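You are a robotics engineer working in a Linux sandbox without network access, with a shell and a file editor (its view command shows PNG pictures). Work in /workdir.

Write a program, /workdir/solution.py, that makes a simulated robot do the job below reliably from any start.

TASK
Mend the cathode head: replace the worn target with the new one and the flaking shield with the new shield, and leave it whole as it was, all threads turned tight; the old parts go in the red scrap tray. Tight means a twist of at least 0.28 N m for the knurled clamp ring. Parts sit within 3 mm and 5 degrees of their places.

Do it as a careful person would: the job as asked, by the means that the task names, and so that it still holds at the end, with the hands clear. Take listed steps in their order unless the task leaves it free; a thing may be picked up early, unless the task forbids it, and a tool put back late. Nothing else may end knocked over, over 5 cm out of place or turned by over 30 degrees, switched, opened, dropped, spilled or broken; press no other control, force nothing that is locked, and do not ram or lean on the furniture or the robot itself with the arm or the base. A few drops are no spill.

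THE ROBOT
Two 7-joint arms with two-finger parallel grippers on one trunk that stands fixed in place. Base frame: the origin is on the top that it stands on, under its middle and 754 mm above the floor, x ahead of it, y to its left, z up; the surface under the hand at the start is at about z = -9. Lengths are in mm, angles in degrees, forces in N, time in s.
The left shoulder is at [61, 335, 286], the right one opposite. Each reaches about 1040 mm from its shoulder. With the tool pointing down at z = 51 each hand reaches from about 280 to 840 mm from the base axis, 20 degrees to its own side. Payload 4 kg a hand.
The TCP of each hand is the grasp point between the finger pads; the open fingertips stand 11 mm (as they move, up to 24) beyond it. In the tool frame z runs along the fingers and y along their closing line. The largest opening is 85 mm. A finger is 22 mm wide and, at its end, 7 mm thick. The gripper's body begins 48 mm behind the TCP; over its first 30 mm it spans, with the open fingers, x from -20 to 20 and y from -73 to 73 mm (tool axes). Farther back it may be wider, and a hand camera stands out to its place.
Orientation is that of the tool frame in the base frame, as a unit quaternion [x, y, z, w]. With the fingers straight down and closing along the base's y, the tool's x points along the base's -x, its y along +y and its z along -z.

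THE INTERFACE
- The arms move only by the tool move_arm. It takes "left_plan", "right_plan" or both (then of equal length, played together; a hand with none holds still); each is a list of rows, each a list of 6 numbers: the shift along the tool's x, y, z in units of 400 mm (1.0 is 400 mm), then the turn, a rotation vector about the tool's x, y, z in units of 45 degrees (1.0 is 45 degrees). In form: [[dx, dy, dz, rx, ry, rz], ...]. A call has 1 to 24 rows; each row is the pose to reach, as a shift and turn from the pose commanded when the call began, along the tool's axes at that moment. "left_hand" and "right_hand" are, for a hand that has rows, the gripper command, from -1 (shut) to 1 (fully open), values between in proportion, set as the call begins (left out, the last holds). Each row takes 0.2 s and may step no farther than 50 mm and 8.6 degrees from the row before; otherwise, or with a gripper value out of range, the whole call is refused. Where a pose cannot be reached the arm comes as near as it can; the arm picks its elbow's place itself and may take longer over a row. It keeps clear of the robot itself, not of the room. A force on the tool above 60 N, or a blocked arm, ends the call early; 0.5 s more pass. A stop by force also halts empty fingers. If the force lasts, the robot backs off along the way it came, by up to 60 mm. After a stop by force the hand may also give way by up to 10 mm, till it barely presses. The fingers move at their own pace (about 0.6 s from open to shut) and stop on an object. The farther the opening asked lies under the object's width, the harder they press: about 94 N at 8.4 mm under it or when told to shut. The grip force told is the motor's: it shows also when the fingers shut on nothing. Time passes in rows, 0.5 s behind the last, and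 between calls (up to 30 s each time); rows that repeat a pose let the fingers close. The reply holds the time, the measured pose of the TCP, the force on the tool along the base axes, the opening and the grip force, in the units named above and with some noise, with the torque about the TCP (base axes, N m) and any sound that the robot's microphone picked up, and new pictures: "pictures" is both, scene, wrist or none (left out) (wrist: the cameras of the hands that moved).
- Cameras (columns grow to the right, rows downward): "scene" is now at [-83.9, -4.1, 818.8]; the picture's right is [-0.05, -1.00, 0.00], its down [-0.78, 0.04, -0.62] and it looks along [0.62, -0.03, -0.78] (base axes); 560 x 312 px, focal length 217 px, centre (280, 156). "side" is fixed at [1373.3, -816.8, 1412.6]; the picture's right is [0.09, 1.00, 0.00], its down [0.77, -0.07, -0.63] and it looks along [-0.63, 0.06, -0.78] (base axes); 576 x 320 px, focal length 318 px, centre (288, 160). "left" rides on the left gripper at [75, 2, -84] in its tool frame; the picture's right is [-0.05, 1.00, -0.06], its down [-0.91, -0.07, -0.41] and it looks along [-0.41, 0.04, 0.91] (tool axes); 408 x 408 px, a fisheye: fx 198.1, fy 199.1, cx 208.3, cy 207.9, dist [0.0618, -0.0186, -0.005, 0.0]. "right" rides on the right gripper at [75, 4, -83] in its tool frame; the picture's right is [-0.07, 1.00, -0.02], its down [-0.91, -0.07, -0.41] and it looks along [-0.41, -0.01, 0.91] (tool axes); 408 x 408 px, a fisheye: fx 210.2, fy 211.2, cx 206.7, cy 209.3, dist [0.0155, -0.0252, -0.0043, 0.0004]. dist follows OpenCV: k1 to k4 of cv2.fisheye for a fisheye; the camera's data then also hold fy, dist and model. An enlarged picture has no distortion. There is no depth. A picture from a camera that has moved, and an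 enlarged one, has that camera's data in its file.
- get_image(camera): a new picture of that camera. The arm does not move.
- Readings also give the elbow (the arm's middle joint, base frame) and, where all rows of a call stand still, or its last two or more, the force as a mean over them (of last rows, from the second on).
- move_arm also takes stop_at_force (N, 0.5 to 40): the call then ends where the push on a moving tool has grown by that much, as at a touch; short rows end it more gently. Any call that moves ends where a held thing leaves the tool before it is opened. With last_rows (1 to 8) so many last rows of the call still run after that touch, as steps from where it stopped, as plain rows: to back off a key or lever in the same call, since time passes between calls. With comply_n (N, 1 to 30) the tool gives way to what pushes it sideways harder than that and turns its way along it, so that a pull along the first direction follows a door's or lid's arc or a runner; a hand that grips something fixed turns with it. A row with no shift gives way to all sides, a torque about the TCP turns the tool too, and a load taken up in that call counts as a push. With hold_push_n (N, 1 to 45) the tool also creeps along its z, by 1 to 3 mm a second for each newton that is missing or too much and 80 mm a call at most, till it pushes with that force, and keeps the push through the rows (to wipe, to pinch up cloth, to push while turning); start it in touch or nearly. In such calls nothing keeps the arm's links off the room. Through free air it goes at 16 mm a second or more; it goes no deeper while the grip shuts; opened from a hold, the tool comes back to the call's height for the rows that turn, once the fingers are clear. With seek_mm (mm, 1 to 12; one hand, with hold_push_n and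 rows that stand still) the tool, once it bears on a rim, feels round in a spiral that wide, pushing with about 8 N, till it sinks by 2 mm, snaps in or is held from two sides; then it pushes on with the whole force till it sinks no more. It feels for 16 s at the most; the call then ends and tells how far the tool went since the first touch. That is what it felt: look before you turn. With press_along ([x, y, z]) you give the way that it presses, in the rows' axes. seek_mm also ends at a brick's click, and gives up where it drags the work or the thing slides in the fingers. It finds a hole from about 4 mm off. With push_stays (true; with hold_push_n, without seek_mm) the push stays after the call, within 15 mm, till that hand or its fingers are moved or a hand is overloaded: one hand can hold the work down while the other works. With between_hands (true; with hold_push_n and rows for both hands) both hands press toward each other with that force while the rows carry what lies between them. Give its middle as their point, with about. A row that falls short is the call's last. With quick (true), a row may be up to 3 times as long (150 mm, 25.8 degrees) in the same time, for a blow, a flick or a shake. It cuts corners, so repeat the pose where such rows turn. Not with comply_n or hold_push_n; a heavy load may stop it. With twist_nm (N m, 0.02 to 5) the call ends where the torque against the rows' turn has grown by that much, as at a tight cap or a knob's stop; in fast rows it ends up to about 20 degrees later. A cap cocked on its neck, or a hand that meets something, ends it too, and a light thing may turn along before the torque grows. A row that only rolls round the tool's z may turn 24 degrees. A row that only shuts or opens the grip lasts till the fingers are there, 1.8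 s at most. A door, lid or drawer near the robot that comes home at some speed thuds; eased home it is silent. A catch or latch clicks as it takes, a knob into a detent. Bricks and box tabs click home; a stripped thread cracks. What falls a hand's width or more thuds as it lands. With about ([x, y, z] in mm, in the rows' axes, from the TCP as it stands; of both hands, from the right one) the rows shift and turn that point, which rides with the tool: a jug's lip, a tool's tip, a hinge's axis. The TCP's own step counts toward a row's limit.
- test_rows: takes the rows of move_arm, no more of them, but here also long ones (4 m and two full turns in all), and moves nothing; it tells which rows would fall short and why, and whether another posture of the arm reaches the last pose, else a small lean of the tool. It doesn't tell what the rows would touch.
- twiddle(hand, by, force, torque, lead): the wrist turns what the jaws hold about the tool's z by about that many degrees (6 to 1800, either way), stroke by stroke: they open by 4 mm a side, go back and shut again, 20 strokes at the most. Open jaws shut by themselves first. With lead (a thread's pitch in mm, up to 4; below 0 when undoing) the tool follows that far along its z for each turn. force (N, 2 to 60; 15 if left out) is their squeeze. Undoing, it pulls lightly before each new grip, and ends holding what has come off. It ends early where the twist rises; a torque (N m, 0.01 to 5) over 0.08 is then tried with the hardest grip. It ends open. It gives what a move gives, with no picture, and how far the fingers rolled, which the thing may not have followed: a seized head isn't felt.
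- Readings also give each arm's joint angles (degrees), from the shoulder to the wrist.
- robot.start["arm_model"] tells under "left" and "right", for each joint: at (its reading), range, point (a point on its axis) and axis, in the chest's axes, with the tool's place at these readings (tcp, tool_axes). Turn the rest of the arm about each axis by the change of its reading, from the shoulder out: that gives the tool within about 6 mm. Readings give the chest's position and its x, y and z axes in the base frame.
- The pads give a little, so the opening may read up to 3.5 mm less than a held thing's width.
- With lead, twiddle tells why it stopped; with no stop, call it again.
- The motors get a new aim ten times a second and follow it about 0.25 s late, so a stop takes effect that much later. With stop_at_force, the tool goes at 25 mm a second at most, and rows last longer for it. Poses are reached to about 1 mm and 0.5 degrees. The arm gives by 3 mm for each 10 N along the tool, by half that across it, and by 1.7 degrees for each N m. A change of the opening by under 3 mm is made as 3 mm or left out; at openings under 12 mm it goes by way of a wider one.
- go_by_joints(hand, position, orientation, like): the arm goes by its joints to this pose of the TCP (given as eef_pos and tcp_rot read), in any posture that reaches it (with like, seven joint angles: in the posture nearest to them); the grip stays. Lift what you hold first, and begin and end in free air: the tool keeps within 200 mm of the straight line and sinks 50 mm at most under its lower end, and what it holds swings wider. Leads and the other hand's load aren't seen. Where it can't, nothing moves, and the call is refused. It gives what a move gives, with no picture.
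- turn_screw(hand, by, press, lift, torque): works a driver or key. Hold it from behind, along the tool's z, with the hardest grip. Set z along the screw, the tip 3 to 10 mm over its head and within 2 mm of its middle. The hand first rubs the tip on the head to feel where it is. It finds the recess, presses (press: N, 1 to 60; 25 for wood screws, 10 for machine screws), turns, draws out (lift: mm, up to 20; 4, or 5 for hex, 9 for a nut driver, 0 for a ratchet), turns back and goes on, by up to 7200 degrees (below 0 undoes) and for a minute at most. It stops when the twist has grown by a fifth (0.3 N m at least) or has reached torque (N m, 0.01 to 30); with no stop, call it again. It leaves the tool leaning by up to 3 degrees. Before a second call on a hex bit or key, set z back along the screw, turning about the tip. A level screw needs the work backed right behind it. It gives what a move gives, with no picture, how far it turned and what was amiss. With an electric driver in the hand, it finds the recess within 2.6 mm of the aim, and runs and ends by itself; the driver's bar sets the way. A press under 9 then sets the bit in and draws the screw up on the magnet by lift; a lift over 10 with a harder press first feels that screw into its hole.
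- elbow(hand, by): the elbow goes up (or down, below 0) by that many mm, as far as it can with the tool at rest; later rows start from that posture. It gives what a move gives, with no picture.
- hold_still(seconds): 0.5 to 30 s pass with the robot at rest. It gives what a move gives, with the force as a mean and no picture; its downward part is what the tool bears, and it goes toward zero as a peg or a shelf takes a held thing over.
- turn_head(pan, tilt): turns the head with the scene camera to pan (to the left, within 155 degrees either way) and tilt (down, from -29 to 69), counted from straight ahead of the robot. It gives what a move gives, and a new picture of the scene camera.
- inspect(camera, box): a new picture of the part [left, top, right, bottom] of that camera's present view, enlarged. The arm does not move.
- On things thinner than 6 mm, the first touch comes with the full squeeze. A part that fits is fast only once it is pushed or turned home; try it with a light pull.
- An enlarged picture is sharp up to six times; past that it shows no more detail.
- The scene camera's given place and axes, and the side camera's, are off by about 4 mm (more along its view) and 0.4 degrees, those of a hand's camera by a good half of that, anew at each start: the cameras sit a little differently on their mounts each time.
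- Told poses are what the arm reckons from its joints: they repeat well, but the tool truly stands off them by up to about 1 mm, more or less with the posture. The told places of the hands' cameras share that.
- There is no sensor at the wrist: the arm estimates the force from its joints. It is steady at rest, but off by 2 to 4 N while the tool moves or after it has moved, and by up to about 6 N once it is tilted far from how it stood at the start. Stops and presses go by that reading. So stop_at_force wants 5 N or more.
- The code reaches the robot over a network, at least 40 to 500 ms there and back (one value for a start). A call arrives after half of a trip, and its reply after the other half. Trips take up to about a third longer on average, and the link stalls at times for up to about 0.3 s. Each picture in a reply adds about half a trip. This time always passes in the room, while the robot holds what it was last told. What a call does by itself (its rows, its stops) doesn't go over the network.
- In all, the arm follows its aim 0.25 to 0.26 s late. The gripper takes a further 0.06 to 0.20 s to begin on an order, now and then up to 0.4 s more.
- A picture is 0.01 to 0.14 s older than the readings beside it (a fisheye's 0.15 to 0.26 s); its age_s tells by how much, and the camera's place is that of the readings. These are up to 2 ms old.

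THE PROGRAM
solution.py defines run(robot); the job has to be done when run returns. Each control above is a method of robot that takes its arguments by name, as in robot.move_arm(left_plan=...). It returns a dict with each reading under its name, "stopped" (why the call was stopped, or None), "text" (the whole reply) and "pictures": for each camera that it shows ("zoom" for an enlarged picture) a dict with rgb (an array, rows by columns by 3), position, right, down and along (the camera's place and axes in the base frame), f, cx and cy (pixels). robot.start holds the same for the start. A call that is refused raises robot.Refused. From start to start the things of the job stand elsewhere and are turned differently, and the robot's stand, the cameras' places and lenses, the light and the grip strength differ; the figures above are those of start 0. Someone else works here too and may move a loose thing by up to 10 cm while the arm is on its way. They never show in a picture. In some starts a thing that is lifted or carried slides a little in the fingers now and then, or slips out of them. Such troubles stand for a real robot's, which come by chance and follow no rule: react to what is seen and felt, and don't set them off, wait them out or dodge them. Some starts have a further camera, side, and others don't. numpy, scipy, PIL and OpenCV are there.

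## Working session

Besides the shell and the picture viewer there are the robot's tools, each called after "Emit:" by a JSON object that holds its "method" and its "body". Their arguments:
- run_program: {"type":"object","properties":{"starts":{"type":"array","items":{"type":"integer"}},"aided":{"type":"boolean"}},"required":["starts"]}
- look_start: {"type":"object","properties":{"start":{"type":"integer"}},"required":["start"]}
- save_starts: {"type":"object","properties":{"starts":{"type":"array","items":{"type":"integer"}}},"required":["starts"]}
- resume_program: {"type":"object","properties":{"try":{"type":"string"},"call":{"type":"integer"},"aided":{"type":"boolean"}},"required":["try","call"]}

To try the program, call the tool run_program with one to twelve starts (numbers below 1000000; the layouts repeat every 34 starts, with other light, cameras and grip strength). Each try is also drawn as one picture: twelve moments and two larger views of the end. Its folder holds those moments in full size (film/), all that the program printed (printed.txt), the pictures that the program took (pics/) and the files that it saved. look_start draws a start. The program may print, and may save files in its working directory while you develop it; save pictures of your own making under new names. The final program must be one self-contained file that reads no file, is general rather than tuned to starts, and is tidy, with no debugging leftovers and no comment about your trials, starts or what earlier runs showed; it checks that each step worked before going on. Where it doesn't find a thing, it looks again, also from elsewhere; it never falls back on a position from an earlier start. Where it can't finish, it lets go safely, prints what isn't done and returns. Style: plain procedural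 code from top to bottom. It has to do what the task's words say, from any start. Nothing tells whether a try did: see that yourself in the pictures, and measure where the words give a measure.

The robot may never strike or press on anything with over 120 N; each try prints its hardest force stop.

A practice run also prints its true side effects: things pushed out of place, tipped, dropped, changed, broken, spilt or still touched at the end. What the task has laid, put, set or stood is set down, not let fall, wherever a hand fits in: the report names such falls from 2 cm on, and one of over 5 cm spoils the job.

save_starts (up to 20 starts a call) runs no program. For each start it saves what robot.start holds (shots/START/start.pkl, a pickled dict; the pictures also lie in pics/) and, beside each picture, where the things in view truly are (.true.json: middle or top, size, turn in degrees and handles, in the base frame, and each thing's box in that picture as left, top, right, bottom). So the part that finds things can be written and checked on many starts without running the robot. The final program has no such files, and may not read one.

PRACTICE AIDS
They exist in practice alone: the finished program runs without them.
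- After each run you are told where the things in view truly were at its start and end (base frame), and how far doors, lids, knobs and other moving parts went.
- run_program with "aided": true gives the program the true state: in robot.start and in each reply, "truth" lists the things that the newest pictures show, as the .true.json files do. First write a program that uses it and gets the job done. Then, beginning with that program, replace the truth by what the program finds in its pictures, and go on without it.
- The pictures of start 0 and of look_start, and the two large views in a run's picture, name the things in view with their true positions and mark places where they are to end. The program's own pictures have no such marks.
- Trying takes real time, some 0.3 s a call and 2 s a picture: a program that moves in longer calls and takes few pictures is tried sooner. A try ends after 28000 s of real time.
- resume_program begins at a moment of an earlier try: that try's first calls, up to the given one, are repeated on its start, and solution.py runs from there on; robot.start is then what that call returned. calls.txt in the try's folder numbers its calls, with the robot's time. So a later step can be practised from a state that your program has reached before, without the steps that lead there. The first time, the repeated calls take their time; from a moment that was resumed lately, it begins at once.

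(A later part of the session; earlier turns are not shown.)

```bash
cd /workdir && ls && wc -l src/* && cat src/a_motion.py src/b_vision.py
```

```text
__pycache__
dev
old
pics
runs
shots
solution.py
src
start0
  180 src/a_motion.py
  234 src/b_vision.py
  238 src/c_look.py
  159 src/d_plan.py
  220 src/e_handle.py
  100 src/f_ring.py
   20 src/g_run.py
 1151 total
import cv2
import numpy as np
from scipy.optimize import least_squares
from scipy.spatial.transform import Rotation

UP = np.array([0.0, 0.0, 1.0])
HANDS = ("left", "right")
WRIST = 309.5
REACH = (246.0, 731.0)
PARK_Z, HIGH_Z = 480.0, 380.0

W = {}


class Stuck(Exception):
    """The job can't go on."""


class Setback(Exception):
    """A step went wrong and may be tried again."""


def unit(v):
    return v / np.linalg.norm(v)


def flat(v):
    return np.array([v[0], v[1], 0.0])


def apart(a, b):
    return float(np.hypot(a[0] - b[0], a[1] - b[1]))


def heading(degrees):
    return np.array([np.cos(np.radians(degrees)), np.sin(np.radians(degrees)), 0.0])


def bearing(v):
    return float(np.degrees(np.arctan2(v[1], v[0])))


def wrap(degrees):
    return (degrees + 180.0) % 360.0 - 180.0


def angle(a, b):
    return float(np.degrees(np.arccos(np.clip(a @ b, -1.0, 1.0))))


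def turn(vector):
    return cv2.Rodrigues(np.radians(np.asarray(vector, float)))[0]


def turn_of(matrix):
    return Rotation.from_matrix(matrix).as_rotvec(degrees=True)


def swing(a, b):
    """The shortest turn, as a rotation vector, that takes direction a to direction b."""
    axis = np.cross(a, b)
    size = np.linalg.norm(axis)
    return (axis / size if size > 1e-9 else heading(0)) * angle(a, b)


def frame(azimuth, lean=0.0):
    """Tool axes: fingers down, camera toward azimuth, fingers leaning toward the camera's side."""
    x = heading(azimuth)
    return np.column_stack([x, np.cross(-UP, x), -UP]) @ turn([0, lean, 0])


def lean_and_azimuth(R):
    lean = swing(-UP, R[:, 2])
    return lean, bearing(turn(-lean) @ R[:, 0])


def pose(hand):
    reply = W["reply"]
    return np.array(reply[hand + "_eef_pos"], float), Rotation.from_quat(reply[hand + "_tcp_rot"]).as_matrix()


def opening(hand):
    return float(W["reply"][hand + "_gripper_width"])


def tip(width):
    """How far the fingertips stand beyond the TCP at this opening."""
    return float(np.interp(width, [0, 20, 37, 50, 60, 72, 85], [24, 24, 22.8, 20.8, 18.9, 15.6, 10.8]))


def shoulder(hand):
    return W["shoulder"][hand]


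def to_wrist(hand, p, R):
    return p - WRIST * R[:, 2] - shoulder(hand)


def roll_of(hand, p, R):
    return wrap(lean_and_azimuth(R)[1] - bearing(to_wrist(hand, p, R)))


def within_reach(hand, p, R):
    """R, leaned as little as is needed for the arm to reach p."""
    for _ in range(120):
        arm = to_wrist(hand, p, R)
        length = np.linalg.norm(arm)
        if REACH[0] <= length <= REACH[1]:
            break
        R = turn(np.cross(unit(flat(arm)), UP) * (0.5 if length > REACH[1] else -0.5)) @ R
    return R


def note(reply):
    W["reply"] = reply
    W["heard"] += str(reply.get("heard", ""))
    return reply


def play(hand, poses, width=None, lag=3.0, **options):
    """Runs the poses as rows, and keeps track of the commanded pose. Tells why it stopped, or None."""
    W["parked"].discard(hand)
    for first in range(0, len(poses), 24):
        part = poses[first:first + 24]
        p0, R0 = W["aim"][hand]
        order = {hand + "_plan": [np.r_[R0.T @ (p - p0) / 400, turn_of(R0.T @ R) / 45].tolist() for p, R in part]}
        if width is not None and first == 0:
            order[hand + "_hand"] = float(np.clip(width / 42.5 - 1, -1, 1))
        reply = note(W["robot"].move_arm(**order, **options))
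        (p, R), (p1, R1) = pose(hand), part[-1]
        arrived = np.linalg.norm(p - p1) < lag and np.linalg.norm(turn_of(R.T @ R1)) < 0.7 * lag
        W["aim"][hand] = (p1, R1) if arrived and not reply["stopped"] and "hold_push_n" not in options else (p, R)
        if reply["stopped"]:
            return reply["stopped"]
    return None


def line(hand, p1, R1, step, start=None):
    """Poses along a straight line, rolling the way that keeps the wrist off its stops."""
    p0, R0 = start or W["aim"][hand]
    (lean0, azimuth0), (lean1, azimuth1) = lean_and_azimuth(R0), lean_and_azimuth(R1)
    sweep = wrap(bearing(to_wrist(hand, p1, R1)) - bearing(to_wrist(hand, p0, R0)))
    spin = sweep + roll_of(hand, p1, R1) - roll_of(hand, p0, R0)
    count = int(max(np.linalg.norm(p1 - p0) / step, np.hypot(spin, np.linalg.norm(lean1 - lean0)) / 6.5)) + 1
    poses = []
    for t in np.arange(1, count + 1) / count:
        p = p0 + t * (p1 - p0)
        poses.append((p, within_reach(hand, p, turn(lean0 + t * (lean1 - lean0)) @ frame(azimuth0 + t * spin))))
    return poses


def go(hand, p, R=None, step=35.0, width=None, rest=0, **options):
    poses = line(hand, np.asarray(p, float), W["aim"][hand][1] if R is None else R, step)
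    return play(hand, poses + poses[-1:] * rest, width, **options)


def fingers(hand, width):
    play(hand, [W["aim"][hand]], width)


def high_over(hand, p):
    out = flat(p - shoulder(hand))
    return flat(shoulder(hand)) + unit(out) * np.clip(np.linalg.norm(out), 280, 590) + HIGH_Z * UP


def park(hand):
    if hand in W["parked"]:
        return
    go(hand, high_over(hand, pose(hand)[0]))
    outward = 35.0 if hand == "left" else -35.0
    p, R = flat(shoulder(hand)) + 330 * heading(outward) + PARK_Z * UP, frame(outward)
    try:
        note(W["robot"].go_by_joints(hand=hand, position=p.tolist(), like=[-35, 4, 0, 70, 0, 106, 0],
                                     orientation=Rotation.from_matrix(R).as_quat().tolist()))
        W["aim"][hand] = (p, R) if np.linalg.norm(pose(hand)[0] - p) < 3 else pose(hand)
    except W["robot"].Refused:
        go(hand, p, R)
    W["parked"].add(hand)


# Shapes at scale 1. A part's pose is the middle of its top face and its axis (the head's: the flange's top).
# Faces, the top one and then the foot: colour, the radii at which it is read, and the circles that are seen there.
# A circle: radius, depth under the face, sign of the brightness step outward (0: either), weight.
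SHIELD_TOP, SHIELD_FOOT = [(20.4, 0, 0, 1), (29.5, 1.05, 0, 0.4)], [(27.3, 0, 0, 1), (29.5, 0, 0, 1)]
TARGET_FOOT = ("copper", [4, 10, 15], [(19.05, 0, 0, 1)])
SHAPES = {
    "head": dict(radius=72.0, height=14.0, faces=[("steel", [56, 67], [(63.0, 0, 1, 1), (59.6, 0, -1, 1)])]),
    "flaking shield": dict(radius=29.5, height=45.0, faces=[("gold", [22.3, 27], SHIELD_TOP),
                                                            ("gold", [24, 28], SHIELD_FOOT)]),
    "new shield": dict(radius=29.5, height=45.0, faces=[("steel", [22.3, 27], SHIELD_TOP),
                                                        ("steel", [24, 28], SHIELD_FOOT)]),
    "clamp ring": dict(radius=25.0, height=22.0, faces=[("gold", [19, 23], [(16.94, 0, 0, 1), (25.1, 0.45, 0, 0.6)]),
                                                        ("gold", [22, 23.5], [(21.5, 0, 0, 1), (25.1, 0.45, 0, 1)])]),
    "worn target": dict(radius=19.0, height=11.0, faces=[
        ("gold", [3, 16.7], [(14.5, 0, 1, 1), (6.05, 0, -1, 1), (19.05, 0, 0, 0.4)]), TARGET_FOOT]),
    "new target": dict(radius=19.0, height=11.0, faces=[("gold", [4, 10, 15], [(19.05, 0, 0, 1)]), TARGET_FOOT]),
}


def shape(name, key):
    return SHAPES[name][key] * W["scale"]


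def middle_of(name, top, axis):
    return top - axis * shape(name, "height") / 2


def half_height(name, axis):
    """How far a part with this axis reaches above and below its middle."""
    return shape(name, "radius") * np.hypot(axis[0], axis[1]) + shape(name, "height") * abs(axis[2]) / 2


def axes_of(picture):
    u, _, v = np.linalg.svd(np.column_stack([picture["right"], picture["down"], picture["along"]]))
    return u @ v


def trimmed(view, trim):
    return dict(view, p=view["p"] + view["R"] @ trim[:3], R=view["R"] @ turn(trim[3:6]))


def view_of(picture, camera):
    """A pinhole picture, evened in colour and brightness, with the camera's corrected place."""
    rgb = cv2.GaussianBlur(picture["rgb"].astype(np.float32), (0, 0), 0.8) * W["balance"].astype(np.float32)
    view = dict(rgb=rgb * (100 / max(float(rgb.mean()), 1.0)), p=np.array(picture["position"], float),
                R=axes_of(picture), f=picture["f"], centre=np.array([picture["cx"], picture["cy"]]) - 0.5)
    return trimmed(view, W["trim"].get(camera, np.zeros(6)))


def project(view, points):
    q = (points - view["p"]) @ view["R"]
    return q[..., :2] / np.maximum(q[..., 2:], 1.0) * view["f"] + view["centre"]


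def sample(image, pixels, outside=np.nan):
    return cv2.remap(image, pixels.astype(np.float32), None, cv2.INTER_LINEAR, borderValue=(outside,) * 4)


def pixel_size(view, point):
    return max((point - view["p"]) @ view["R"][:, 2], 30.0) / view["f"]


def spokes(axis, count):
    """Unit vectors all round the axis (or round each of several)."""
    a = np.cross(axis, [0.8, 0.31, -0.51])
    a /= np.linalg.norm(a, axis=-1, keepdims=True)
    t = np.arange(count)[:, None] * 2 * np.pi / count
    return np.cos(t) * a[..., None, :] + np.sin(t) * np.cross(axis, a)[..., None, :]


def trace(view, circles, top, axis, width):
    """Edge points near the expected circles: their rays in the camera's axes, and the circle of each."""
    rays, owners = [], []
    pixel = pixel_size(view, top)
    count = int(width / pixel * 4) + 3
    across = np.arange(-count, count + 1) * pixel / 4
    for circle in circles:
        radius, depth, sign = circle[0] * W["scale"], circle[1] * W["scale"], circle[2]
        pixels = project(view, top - depth * axis + spokes(axis, 120)[:, None] * (radius + across)[:, None])
        colours = sample(view["rgb"], pixels)
        step = colours[:, 4:] - colours[:, :-4]
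        strength = np.nan_to_num(sign * step.sum(2) / 1.7 if sign else np.linalg.norm(step, axis=2))
        strength = cv2.GaussianBlur(strength, (7, 1), 0)
        peak = (strength[:, 1:-1] > strength[:, :-2]) & (strength[:, 1:-1] >= strength[:, 2:])
        merit = peak * np.sqrt(np.maximum(strength[:, 1:-1], 0)) * (1 - 0.5 * (across[3:-3] / width) ** 2)
        rows, best = np.arange(120), merit.argmax(1)
        clear = peak[rows, best] & (strength[rows, best + 1] > 2.5)
        found = (pixels[rows, best + 3][clear] - view["centre"]) / view["f"]
        rays.append(np.column_stack([found, np.ones(len(found))]))
        owners += [circle] * len(found)
    return np.vstack(rays), np.array(owners).reshape(-1, 4)


def misfit(view, edges, top, axis, scale):
    rays, middles = edges[0] @ view["R"].T, top - edges[1][:, 1:2] * scale * axis
    hits = view["p"] + rays * ((middles - view["p"]) @ axis / np.minimum(rays @ axis, -0.02))[:, None]
    return np.linalg.norm(hits - middles, axis=1) - edges[1][:, 0] * scale


def solve(residuals, x, spread, tolerance, rounds=6):
    """Robust least squares. residuals(x) gives errors and weights; spread is how far each unknown may be from 0."""
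    for _ in range(rounds):
        errors, weights = residuals(x)
        slope = np.column_stack([(residuals(x + 0.01 * e)[0] - errors) / 0.01 for e in np.eye(len(x))])
        weighted = slope.T * (weights / (tolerance ** 2 + errors ** 2) ** 2 * tolerance ** 2)
        x = x - np.linalg.solve(weighted @ slope + np.diag(spread ** -2.0), weighted @ errors + x * spread ** -2.0)
    return x


def fit(view, circles, top, axis, width=3.0, tilt_spread=10.0):
    """The pose that lays the circles on the picture's edges, and the share of them that is confirmed."""
    pixel = pixel_size(view, top)
    fine = max(0.7, 1.6 * pixel)
    for band in np.geomspace(max(width, fine), fine, 4):
        edges, sides = trace(view, circles, top, axis, band), spokes(axis, 4)[:2]
        if len(edges[1]) < 20:
            return top, axis, 0.0

        def residuals(x):
            return misfit(view, edges, top + x[:3], turn(x[3:] @ sides) @ axis, W["scale"]), edges[1][:, 3]

        x = solve(residuals, np.zeros(5), np.array([4, 4, 4, tilt_spread, tilt_spread], float), band / 2.2)
        top, axis = top + x[:3], turn(x[3:] @ sides) @ axis
    errors = misfit(view, trace(view, circles, top, axis, 2 * fine), top, axis, W["scale"])
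    return top, axis, float(np.sum(np.abs(errors) < 0.45 * fine)) / (120 * len(circles))


def likeliest(view, circles, tops, axes, step, count):
    """Of many supposed poses, the few distinct ones whose circles run best along the picture's edges."""
    blur = max(0.45 * step / pixel_size(view, tops.mean(0)), 0.5)
    smooth = cv2.GaussianBlur(view["rgb"], (0, 0), 0.5 * blur)
    gx, gy = (cv2.Sobel(smooth, cv2.CV_32F, *order, scale=0.125 * max(blur, 1)) for order in ((1, 0), (0, 1)))
    grain = cv2.GaussianBlur(np.dstack([(gx * gx - gy * gy).sum(2), (2 * gx * gy).sum(2), (gx * gx + gy * gy).sum(2)]),
                             (0, 0), blur)
    grain = np.ascontiguousarray(grain[..., :2] / (grain[..., 2:] + 40))
    scores = np.zeros(len(tops))
    for first in range(0, len(tops), 8000):
        some = slice(first, first + 8000)
        outward = spokes(axes[some], 24)
        for radius, *_ in circles:
            pixels = project(view, tops[some, None] + outward * radius * W["scale"])
            along = np.roll(pixels, 1, 1) - np.roll(pixels, -1, 1)
            u, v, seen = along[..., 0], along[..., 1], sample(grain, pixels, 0)
            scores[some] += (((v * v - u * u) * seen[..., 0] - 2 * u * v * seen[..., 1]) / (u * u + v * v + 1e-9)).mean(1)
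    chosen = []
    while len(chosen) < count and scores.max() > 0.08 * len(circles):
        k = scores.argmax()
        chosen.append((tops[k], axes[k]))
        scores[(np.linalg.norm(tops - tops[k], axis=1) < 5 * step) & (axes @ axes[k] > 0.96)] = -1
    return chosen


def has_colour(colour, pixels):
    red = pixels[..., 0] + 1
    green, blue = pixels[..., 1] / red, pixels[..., 2] / red
    if colour == "red":
        return (green < 0.5) & (blue < 0.55) & (blue > 0.6 * green) & (red > 25)
    if colour == "blue":
        return (green > 1.15) & (blue > 1.35)
    if colour == "steel":
        return (abs(green - 1.05) < 0.19) & (abs(blue - 1.08) < 0.28) & (red > 30)
    if colour == "copper":
        return (abs(green - 0.48) < 0.17) & (blue < 0.8 * green) & (red > 25)
    return (abs(green - 0.8) < 0.22) & (blue < 0.62 * green) & (red > 25)


def face_pixels(view, face, middles, normals, count):
    rings = [middles[:, None] + spokes(normals, count) * radius * W["scale"] for radius in face[1]]
    pixels = project(view, np.concatenate(rings, 1))
    return np.concatenate([sample(view["rgb"], pixels[k:k + 30000], 0) for k in range(0, len(pixels), 30000)])


def colour_share(view, face, middles, normals, count):
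    return has_colour(face[0], face_pixels(view, face, middles, normals, count)).mean(1) if len(middles) else np.zeros(0)


def recognise(view, name, guess, shifts, axes, step, least=0.55):
    """The poses of a part that the picture confirms, the best first: near the guess so shifted, with these axes."""
    share, tilt_spread = (0.3, 0.3) if name == "head" else (0.65, 10.0)
    found = []
    for face, sign in zip(SHAPES[name]["faces"], (1, -1)):
        depth = shape(name, "height") * (sign < 0)
        middles = guess[0] - depth * guess[1] + shifts
        normals = sign * axes[sign * axes @ unit(view["p"] - middles.mean(0)) > 0.25]
        if not len(normals):
            continue
        middles = middles[colour_share(view, face, middles, unit(normals.mean(0))[None], 5) > 0.17]
        middles, normals = np.repeat(middles, len(normals), 0), np.tile(normals, (len(middles), 1))
        keep = colour_share(view, face, middles, normals, 5) > 0.6 * share
        for middle, normal in likeliest(view, face[2], middles[keep], normals[keep], step, 8) if keep.any() else []:
            middle, normal, quality = fit(view, face[2], middle, normal, 1.3 * step, tilt_spread)
            if quality > least and colour_share(view, face, middle[None], normal[None], 24)[0] > share:
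                found.append((middle + sign * depth * normal, sign * normal, quality))
    return sorted(found, key=lambda f: angle(f[1], guess[1]) / 900 - f[2])


def grid(reach, step):
    ticks = np.arange(-int(reach / step), int(reach / step) + 1) * step
    points = np.stack(np.meshgrid(ticks, ticks, [0.0]), -1).reshape(-1, 3)
    return points[np.linalg.norm(points, axis=1) <= reach]


def cone(axis, spread):
    """Directions about 12 degrees apart, all round the axis and up to this far from it."""
    return np.array([turn(side * tilt) @ axis for tilt in np.arange(0, spread + 1, 12.0)
                     for side in spokes(axis, int(1.5 + 28 * np.sin(np.radians(tilt))))])


def patches(views, colour, centre, reach, heights, step):
    """Rectangles (middle, long and short half side, bearing) round what has this colour at all these heights."""
    ticks = np.arange(-reach, reach, step)
    ground = np.stack(np.meshgrid(ticks, ticks, [0.0]), -1)[:, :, 0] + flat(centre)
    common = np.ones(ground.shape[:2], np.uint8)
    for z in heights:
        seen = np.any([has_colour(colour, sample(v["rgb"], project(v, ground + z * UP), 0)) for v in views], 0)
        seen = cv2.morphologyEx(seen.astype(np.uint8), cv2.MORPH_OPEN, np.ones((2 * int(5 / step) + 1,) * 2, np.uint8))
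        for outline in cv2.findContours(seen, cv2.RETR_EXTERNAL, cv2.CHAIN_APPROX_SIMPLE)[0]:
            cv2.fillPoly(seen, [cv2.convexHull(outline) if colour == "red" else outline], 1)
        common &= seen
    found = []
    for outline in cv2.findContours(common, cv2.RETR_EXTERNAL, cv2.CHAIN_APPROX_SIMPLE)[0]:
        middle, sides, degrees = cv2.minAreaRect(outline)
        if cv2.contourArea(outline) > 0.6 * sides[0] * sides[1] > 0:
            found.append(dict(middle=ground[0, 0] + flat(middle) * step, half=(np.sort(sides)[::-1] + 1) * step / 2,
                              bearing=degrees if sides[0] > sides[1] else degrees + 90))
    return sorted(found, key=lambda box: -box["half"].prod())


def outside(box, points):
    """How far the points lie outside a rectangle, seen from above; below 0 inside it."""
    sides = np.column_stack([heading(box["bearing"]), heading(box["bearing"] + 90)])
    return (np.abs((points - box["middle"]) @ sides) - box["half"]).max(-1)
```

```bash
cd /workdir && cat src/c_look.py src/d_plan.py
```

```text
# Heights over the flange at scale 1: of each part's top in its place, and of the post's rim.
SEATS = {"flaking shield": 45.1, "new shield": 45.1, "clamp ring": 40.1, "worn target": 37.0, "new target": 37.0}
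POST_TOP, POST_RADIUS, BOARD_THICKNESS, TRAY_FLOOR, TRAY_RIM = 28.0, 21.0, 8.5, 4.0, 20.0


def begin(robot):
    start = robot.start
    W.clear()
    W.update(robot=robot, reply=start, parked=set(), lens={}, mount={}, shoulder={}, aim={}, trim={}, at={},
             scale=1.0, balance=np.ones(3), floor=0.0, hand=None, held=None, surveys=0, heard="",
             mounted={"flaking shield", "clamp ring", "worn target"})
    for hand in HANDS:
        p, R = W["aim"][hand] = pose(hand)
        joints = np.array(start["arm_model"][hand]["point"], float)
        W["shoulder"][hand] = np.array(start["chest position"], float) + flat(joints[0]) + joints[1][2] * UP
        lens = W["lens"][hand] = start["pictures"][hand]
        W["mount"][hand] = (R.T @ (lens["position"] - p), R.T @ axes_of(lens))


def top_of(name):
    return W["at"][name][0]


def record(name, top, axis):
    W["at"][name] = (top, axis)
    if name == "head":
        W["at"].update({part: (top + axis * SEATS[part] * W["scale"], axis) for part in W["mounted"]})


def on_board(name, place):
    """Where a part's top is when it stands on the board at this place."""
    return flat(place) + (W["floor"] + shape(name, "height")) * UP


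def survey():
    """Enlarged pictures of the bench from the scene camera, which looks another way each time."""
    for hand in HANDS:
        park(hand)
    pan, tilt = ((-8, 56), (4, 52), (-24, 60), (18, 58))[W["surveys"] % 4]
    W["surveys"] += 1
    rows, columns = note(W["robot"].turn_head(pan=pan, tilt=tilt))["pictures"]["scene"]["rgb"].shape[:2]
    boxes = [np.array([u, v, u + 1 / 3, v + 1 / 3]) * [columns, rows, columns, rows]
             for v in (0.08, 0.33, 0.58) for u in (0.2, 0.47)]
    pictures = [W["robot"].inspect(camera="scene", box=box.astype(int).tolist())["pictures"]["zoom"] for box in boxes]
    if not W["trim"]:
        pixels = np.concatenate([picture["rgb"][::4, ::4].reshape(-1, 3) for picture in pictures])
        white = np.median(pixels[pixels.min(1) >= np.percentile(pixels.min(1), 80)], 0)
        W["balance"] = white.mean() / white
    return [view_of(picture, "scene") for picture in pictures]


def trays_in(views, near, reach):
    boxes = patches(views, "red", near, reach, [W["floor"], W["floor"] + TRAY_RIM], 2.5)
    return [box for box in boxes if box["half"][0] < 115 and box["half"][1] > 38]


def likeliest_place(views, name):
    """Where the scene camera most likely shows this part standing, as (merit, top), in a list of one or none."""
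    near, axes = on_board(name, W["board"]["middle"]), cone(UP, 0 if name == "head" else 12)
    places = [(quality - max(outside(W["board"], top), 0) / 700, top) for view in views
              for top, axis, quality in recognise(view, name, (near, UP), grid(520, 3.0), axes, 3.0, 0.4)
              if abs(top[2] - near[2]) < 30 and axis[2] > 0.85 and (name == "head" or apart(top, top_of("head")) > 85)]
    return sorted(places, key=lambda place: -place[0])[:1]


def find_kit():
    """A first, rough idea of where the board, the head, the tray and the new parts are."""
    for _ in range(4):
        views = survey()
        boards = patches(views, "blue", 600 * heading(0), 850, [W["floor"]], 4.0)
        boards = [box for box in boards if 200 < box["half"][0] < 550 and 90 < box["half"][1] < 260]
        if not boards:
            continue
        W["board"], heads = boards[0], []
        for W["scale"] in (0.94, 0.98, 1.02, 1.06):
            heads += [(merit, top, W["scale"]) for merit, top in likeliest_place(views, "head")]
        trays = trays_in(views, W["board"]["middle"], 500)
        if not heads or not trays:
            continue
        W["tray"] = trays[0]
        _, top, W["scale"] = max(heads, key=lambda f: f[0])
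        record("head", top, UP)
        for name in ("new target", "new shield"):
            for _, place in likeliest_place(views, name):
                record(name, place, UP)
        return
    raise Stuck("the head or the scrap tray is nowhere to be seen")


def close_up(hand, point, radius):
    """An enlarged picture from a hand's camera of the ball of this radius round the point."""
    (p, R), (offset, axes), lens = pose(hand), W["mount"][hand], W["lens"][hand]
    q = (point - p - R @ offset) @ R @ axes
    off = np.arctan2(np.hypot(q[0], q[1]), q[2])
    middle = [lens["cx"], lens["cy"]] + lens["f"] * unit(q[:2]) * off * np.polyval(np.r_[lens["dist"][::-1], 1], off ** 2)
    half = np.clip(lens["f"] * np.arctan2(radius, np.linalg.norm(q)), 34, 135)
    u, v = np.clip(middle, half + 25, lens["rgb"].shape[0] - half - 25)
    reply = W["robot"].inspect(camera=hand, box=[int(u - half), int(v - half), int(u + half), int(v + half)])
    return view_of(reply["pictures"]["zoom"], hand)


def may_lie(name, top, axis, slack):
    """Whether a part could rest so: on something, and not inside the post or another part."""
    middle, head = middle_of(name, top, axis), top_of("head")
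    over = middle[2] - half_height(name, axis) - W["floor"]
    highest = 58 if apart(middle, head) < 45 else 20 if apart(middle, head) < 95 or outside(W["tray"], middle) < 15 else 0
    lowest = 44 * W["scale"] if "target" in name and apart(middle, head) < 20 else -BOARD_THICKNESS - slack
    others = [middle_of(other, *W["at"][other]) for other in set(W["at"]) - W["mounted"] - {name, "head"}]
    return lowest - 9 * (axis[2] > 0) < over < highest + slack and all(np.linalg.norm(middle - m) > 18 for m in others)


def spot_in(view, name, guess, reach, spread=24):
    """Records the part's pose if the picture shows it within reach of the guess, tilted from it by spread at most."""
    slack = 6 + 0.03 * np.linalg.norm(guess[0] - view["p"]) + 22 * (W["hand"] not in W["trim"])
    if name == "head":
        found = [f for f in recognise(view, name, guess, grid(reach, 3.0), UP[None], 3.0, 0.3)
                 if -slack < f[0][2] - on_board(name, f[0])[2] < slack + 12]
    else:
        step, least = (2.5, 0.55) if reach < 60 else (3.0, 0.62)
        found = [f for f in recognise(view, name, guess, grid(reach, step), cone(guess[1], spread), step, least)
                 if may_lie(name, f[0], f[1], slack)]
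    if found:
        record(name, *found[0][:2])
    return bool(found)


def spot(hand, name, reach):
    view = close_up(hand, middle_of(name, *W["at"][name]), reach + shape(name, "radius") + shape(name, "height") / 3)
    return spot_in(view, name, W["at"][name], reach)


def rise(hand):
    """Takes the hand straight up till it is over all that stands on the board."""
    p = W["aim"][hand][0]
    if p[2] < W["floor"] + 95:
        go(hand, flat(p) + (W["floor"] + 100) * UP, step=15)


def look_down_on(hand, point, side=0):
    """Aims the hand's camera at the point from high up: from above it, or aslant from one side or the other."""
    rise(hand)
    outward = bearing(point - shoulder(hand))
    aside = heading(outward + side * (135 if apart(point, shoulder(hand)) > 420 else 45)) * 300 * abs(side)
    p = high_over(hand, point + aside - 50 * heading(outward))
    R = frame(bearing(p - shoulder(hand)))
    for _ in range(3):
        R = turn(swing(R[:, 2], unit(point - p - R @ W["mount"][hand][0]))) @ R
    go(hand, p, R, rest=3)


def sight(hand, name):
    """Finds a thing from high up: where it was last seen, or else lying any way up, anywhere on or round the board."""
    board, places = W["board"], []
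    if name in W["at"]:
        look_down_on(hand, top_of(name))
        if spot(hand, name, 40) or spot(hand, name, 130):
            return
        places = [flat(top_of(name))]
    places += [board["middle"] + along * heading(board["bearing"]) + across * heading(board["bearing"] + 90)
               for along in (0, -240, 240) for across in (0, -240, 240)]
    for place in sorted(places, key=lambda place: apart(place, places[0])):
        guess = (on_board(name, place) + shape(name, "height") / 2 * (name != "head") * UP, UP)
        for side in (0, 1, -1):
            look_down_on(hand, guess[0], side)
            if spot_in(close_up(hand, guess[0], 165 + shape(name, "radius")), name, guess, 175, 180):
                spot(hand, name, 20)
                return
    raise Stuck(f"the {name} is nowhere to be seen")


def sight_tray(hand):
    for side in (0, 0, 1, -1):
        look_down_on(hand, W["tray"]["middle"], side)
        trays = trays_in([close_up(hand, W["tray"]["middle"], 215)], W["tray"]["middle"], 260)
        if trays:
            W["tray"] = trays[0]
            return
        W["tray"] = (trays_in(survey(), W["board"]["middle"], 600) + [W["tray"]])[0]
    raise Stuck("the scrap tray is nowhere to be seen")


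def calibrate(hand):
    """Finds the size of the parts and the true place of a hand's camera from the flange's seal, and feels its height."""
    sight(hand, "head")
    azimuth, flange, sights = bearing(top_of("head") - shoulder(hand)), SHAPES["head"]["faces"][0], []
    for back, height, roll in ((70, 220, 0), (12, 100, -110), (12, 100, 110), (12, 100, 0)):
        place = on_board("head", top_of("head")) - back * heading(azimuth) + height * UP
        go(hand, place, frame(azimuth + roll), width=85, rest=4)
        view = close_up(hand, top_of("head"), 92)
        if not spot_in(view, "head", W["at"]["head"], 20):
            raise Setback("the head is no longer where it was seen")
        sights.append((view, trace(view, flange[2], *W["at"]["head"], 1.0)))
    start, scale = top_of("head"), W["scale"]

    def residuals(x):
        errors = [misfit(trimmed(v, x[:6]), edges, start + x[6:9], UP, scale * (1 + x[9] / 100)) for v, edges in sights]
        return np.concatenate(errors), 0.02

    x = np.zeros(10)
    for tolerance in (8.0, 3.0, 1.0, 0.5):
        x = solve(residuals, x, np.array([3, 3, 4, 0.3, 0.3, 0.3, 30, 30, 30, 6.0]), tolerance)
    if np.percentile(np.abs(residuals(x)[0]), 90) > 0.8:
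        raise Setback("the views of the head disagree")
    white = np.median(face_pixels(view, flange, start[None], UP[None], 24)[0], 0)
    top, W["scale"] = start + x[6:9], scale * (1 + x[9] / 100)
    edge = top - 59 * W["scale"] * heading(azimuth) + tip(0) * UP
    go(hand, edge + 70 * UP, width=0, rest=2)
    go(hand, edge + 24 * UP, step=20)
    if not go(hand, edge - 26 * UP, step=2, stop_at_force=6):
        raise Setback("the flange was not felt")
    higher = pose(hand)[0][2] - edge[2]
    W["trim"][hand] = np.r_[x[:3] + higher * UP @ view["R"], x[3:6]]
    W["balance"] = W["balance"] * white.mean() / white
    W["floor"] = top[2] + higher - shape("head", "height")
    record("head", top + higher * UP, UP)
    rise(hand)


def persist(step, *arguments):
    """Does a step, and does it anew after a setback."""
    for _ in range(6):
        try:
            return step(*arguments)
        except Setback as setback:
            reason = str(setback)
            print("Trying again:", reason)
    raise Stuck(reason)


def use(hand):
    """Makes this the working hand, with the other one out of the way."""
    park(HANDS[1 - HANDS.index(hand)])
    W["hand"] = hand
    if hand not in W["trim"]:
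        persist(calibrate, hand)
    return hand


# How far under a part's top the pads' line crosses its axis, and how far the fingertips reach on from there.
GRIPS = {"flaking shield": (14.0, 12.0), "new shield": (12.0, 12.0), "clamp ring": (7.5, 8.0),
         "worn target": (3.0, 3.5), "new target": (3.0, 3.5)}
PLAY = 13.0


def hand_points(width):
    """Points on the outside of the fingers, the gripper and the camera, in the tool's axes."""
    w, end = width / 2, tip(width)
    layers = [(11, w, end), (11, w + 7, end), (11, w, end - 15), (11, w + 12, end - 15), (12, w + 18, end - 30),
              (20, w + 8, end - 40), (20, w + 28, end - 40), (20, w + 33, -35), (20, 66, -50), (20, 30, -50)]
    points = [(x * half, side * y, z) for half, y, z in layers for x in (-1, -0.5, 0, 0.5, 1) for side in (-1, 1)]
    return np.array(points + [(x, y, -68) for x in (-42, 42, 70, 100) for y in (-25, 0, 25)], float)


def gaps(points, without):
    """How far each point lies beside, and how far above, each known thing; the last two are the board and the bench."""
    floor = W["floor"]
    posts = [(top_of("head") + POST_TOP * W["scale"] * UP, POST_RADIUS * W["scale"])]
    posts += [(middle_of(name, top, axis) + half_height(name, axis) * UP,
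               np.hypot(shape(name, "radius"), shape(name, "height") * np.hypot(axis[0], axis[1]) / 2))
              for name, (top, axis) in W["at"].items() if name != without]
    beside = [np.hypot(points[:, 0] - top[0], points[:, 1] - top[1]) - radius for top, radius in posts]
    beside += [np.abs(outside(W["tray"], points) + 2) - 3, outside(W["board"], points) - 4, np.full(len(points), -99.0)]
    tops = [top[2] for top, _ in posts] + [floor + TRAY_RIM, floor, floor - BOARD_THICKNESS]
    return np.array(beside), points[:, 2] - np.array(tops)[:, None]


def awkwardness(hand, name, p, R):
    """The cost of a pose of the hand round a part: out of reach, rolled far, or near other things."""
    width, length, roll = 2 * shape(name, "radius"), np.linalg.norm(to_wrist(hand, p, R)), abs(roll_of(hand, p, R))
    beside, above = gaps(p + np.vstack([hand_points(width), hand_points(width + PLAY)]) @ R.T, name)
    room = np.maximum(beside, 4 * above).min()
    strain = max(length - REACH[1] + 3, REACH[0] + 3 - length, 0)
    return 60 * (strain > 0) + strain + roll / 12 + max(roll - 135, 0) + max(roll - 165, 0) * 5 + max(8 - room, 0) * 2 + max(-room, 0) * 8


def grip_pose(name, top, axis, R):
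    """The pose, turned from R as little as may be, in which the fingers close across a part."""
    depth, beyond = np.array(GRIPS[name]) * W["scale"]
    half, middle = shape(name, "height") / 2, middle_of(name, top, axis)
    R = turn(swing(R[:, 1], unit(R[:, 1] - axis * (axis @ R[:, 1])))) @ R
    end_on, side_on = -axis @ R[:, 2], abs(axis @ R[:, 0])
    tips = middle + axis * (half - depth) * np.clip(2 * end_on, -1, 1) + max(beyond, 9 * side_on) * R[:, 2]
    if abs(end_on) > 0.5:
        near_end = axis * np.sign(end_on)
        tips = tips + near_end * max(3.7 + 11 * side_on - half - (tips - middle) @ near_end, 0)
    return tips - tip(2 * shape(name, "radius")) * R[:, 2], R


def pitch_of(axis):
    """How far the hand leans from a part's axis, which is given in the tool's axes."""
    return float(np.degrees(np.arctan2(axis[0], -axis[2])))


def tilt_cost(name, goal, tilt):
    """The cost of letting a part go while it is tilted by so much. On the board it may be turned up in two goes."""
    if tilt < 0.5:
        return 0.0
    if goal == "head":
        return 200 + tilt
    if goal == "tray":
        return 2 + min(tilt, 180 - tilt, abs(tilt - 90) + 8) * shape(name, "height") / 25
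    if tilt < np.degrees(np.arctan2(2 * shape(name, "radius"), shape(name, "height"))) - 22:
        return 2 + 0.4 * tilt
    return 50 + 2 * abs(tilt - 90) if abs(tilt - 90) < 6 else 200 + tilt


def plan_placing(hand, name, held, goal, top):
    """The cost and the pose of the best way to put a held part where its top would be if it stood upright."""
    pitch, best = pitch_of(held[1]), (np.inf,)
    upright = turn(swing(turn([0, pitch, 0]) @ held[1], -UP)) @ turn([0, pitch, 0])
    leans = [lean for lean in [wrap(pitch + 90 * k) for k in range(4)] + list(range(-35, 56, 5)) if -36 <= lean <= 58]
    for cost, lean, roll in sorted((tilt_cost(name, goal, abs(wrap(pitch - lean))) + abs(roll) / 12, lean, roll)
                                   for lean in leans for roll in range(-120, 121, 15)):
        if cost < best[0]:
            R = frame(bearing(top - shoulder(hand)) + roll, lean - pitch) @ upright
            p = top + (half_height(name, R @ held[1]) - shape(name, "height")) * UP - R @ middle_of(name, *held)
            cost += awkwardness(hand, name, p + 5 * (lean != wrap(pitch)) * UP, R) - abs(roll) / 12
            best = min(best, (cost, p, R), key=lambda choice: choice[0])
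    return best


def plan_grip(hand, name, goal):
    """The cost and the pose of the best grip on a part that is to go on the head, in the tray or on the board."""
    (top, axis), place, onward, choices = W["at"][name], place_for(hand, name, goal), {}, []
    for lean in range(-33, 58, 3):
        for roll in range(-165, 166, 15):
            p, R = grip_pose(name, top, axis, frame(bearing(top - shoulder(hand)) + roll, lean))
            choices.append((awkwardness(hand, name, p, R) + abs(lean) / 20, p, R))
    best = (np.inf,)
    for cost, p, R in sorted(choices, key=lambda choice: choice[0]):
        pitch = 3 * round(pitch_of(R.T @ axis) / 3)
        cost += min(abs(pitch) * 5 / shape(name, "height"), 20)
        if cost < best[0]:
            if pitch not in onward:
                onward[pitch] = plan_placing(hand, name, (R.T @ (top - p), R.T @ axis), goal, place)[0]
            best = min(best, (cost + onward[pitch], p, R), key=lambda choice: choice[0])
    return best


def travel(hand, p, R, width=None):
    """Goes to the pose, or to just above it, rising over what stands in the way; a load is carried low."""
    start, points, name = W["aim"][hand], hand_points(opening(hand)), None
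    poses = [start] + line(hand, p, R, 14.0 if W["held"] else 28.0)
    if width is not None:
        points = np.vstack([points, hand_points(width)])
    if W["held"]:
        name, top, axis = W["held"]
        rim = top + np.vstack([spokes(axis, 12), np.zeros(3)]) * shape(name, "radius")
        points = np.vstack([points, rim, rim - axis * shape(name, "height")])
    heights = []
    for k, (q, Q) in enumerate(poses):
        beside, above = gaps(q + points @ Q.T, name)
        lift = max(9 - above[beside < 14].min(), 16 - above[-2].min())
        heights.append(q[2] + (lift if W["held"] and 0 < k < len(poses) - 1 else max(lift, 0)))
    count = np.arange(len(poses))
    heights = (np.array(heights) - (14 if W["held"] else 30) * np.abs(count[:, None] - count)).max(1)
    poses = [(flat(q) + z * UP, within_reach(hand, flat(q) + z * UP, Q)) for (q, Q), z in zip(poses, heights)]
    return play(hand, line(hand, *poses[0], 12.0) + poses[1:] + poses[-1:] * 4, width)


def room_round(places, name):
    """How far a part at each of these places would be from the nearest other one."""
    return np.min([np.linalg.norm((places - top)[:, :2], axis=1) - shape(other, "radius")
                   for other, (top, _) in W["at"].items() if other != name], 0) - shape(name, "radius")


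def place_in_tray(hand, name):
    """The first part goes to the tray's far end, so that the leaning hand has room for the second."""
    places = on_board(name, W["tray"]["middle"]) + TRAY_FLOOR * UP + grid(90, 3.0)
    far = np.linalg.norm((places - shoulder(hand))[:, :2], axis=1)
    merit = np.minimum(-outside(W["tray"], places) - shape(name, "radius"), 19) - 0.4 * np.maximum(far - 965, 0)
    merit += np.minimum(room_round(places, name), 10) + 0.3 * np.minimum(room_round(places, name), 36)
    if name == "flaking shield":
        merit += 0.05 * far + 0.15 * np.abs((places - W["tray"]["middle"]) @ heading(W["tray"]["bearing"]))
    else:
        merit -= 0.05 * far
    return places[merit.argmax()]


def place_aside(hand, name):
    """A free place on the board, near the head and in easy reach."""
    places = on_board(name, top_of("head")) + grid(320, 8.0)
    far = np.linalg.norm((places - shoulder(hand))[:, :2], axis=1)
    room = np.minimum(room_round(places, name), outside(W["tray"], places) - shape(name, "radius"))
    merit = np.minimum(room, 55) + np.minimum(-outside(W["board"], places), 85) * 0.8
    merit -= 0.1 * np.linalg.norm(places - top_of("head"), axis=1) + np.maximum(far - 690, 0) + np.maximum(290 - far, 0)
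    return places[merit.argmax()]


def seat_of(name):
    return top_of("head") + W["at"]["head"][1] * SEATS[name] * W["scale"]


def place_for(hand, name, goal):
    return seat_of(name) if goal == "head" else place_in_tray(hand, name) if goal == "tray" else place_aside(hand, name)
```

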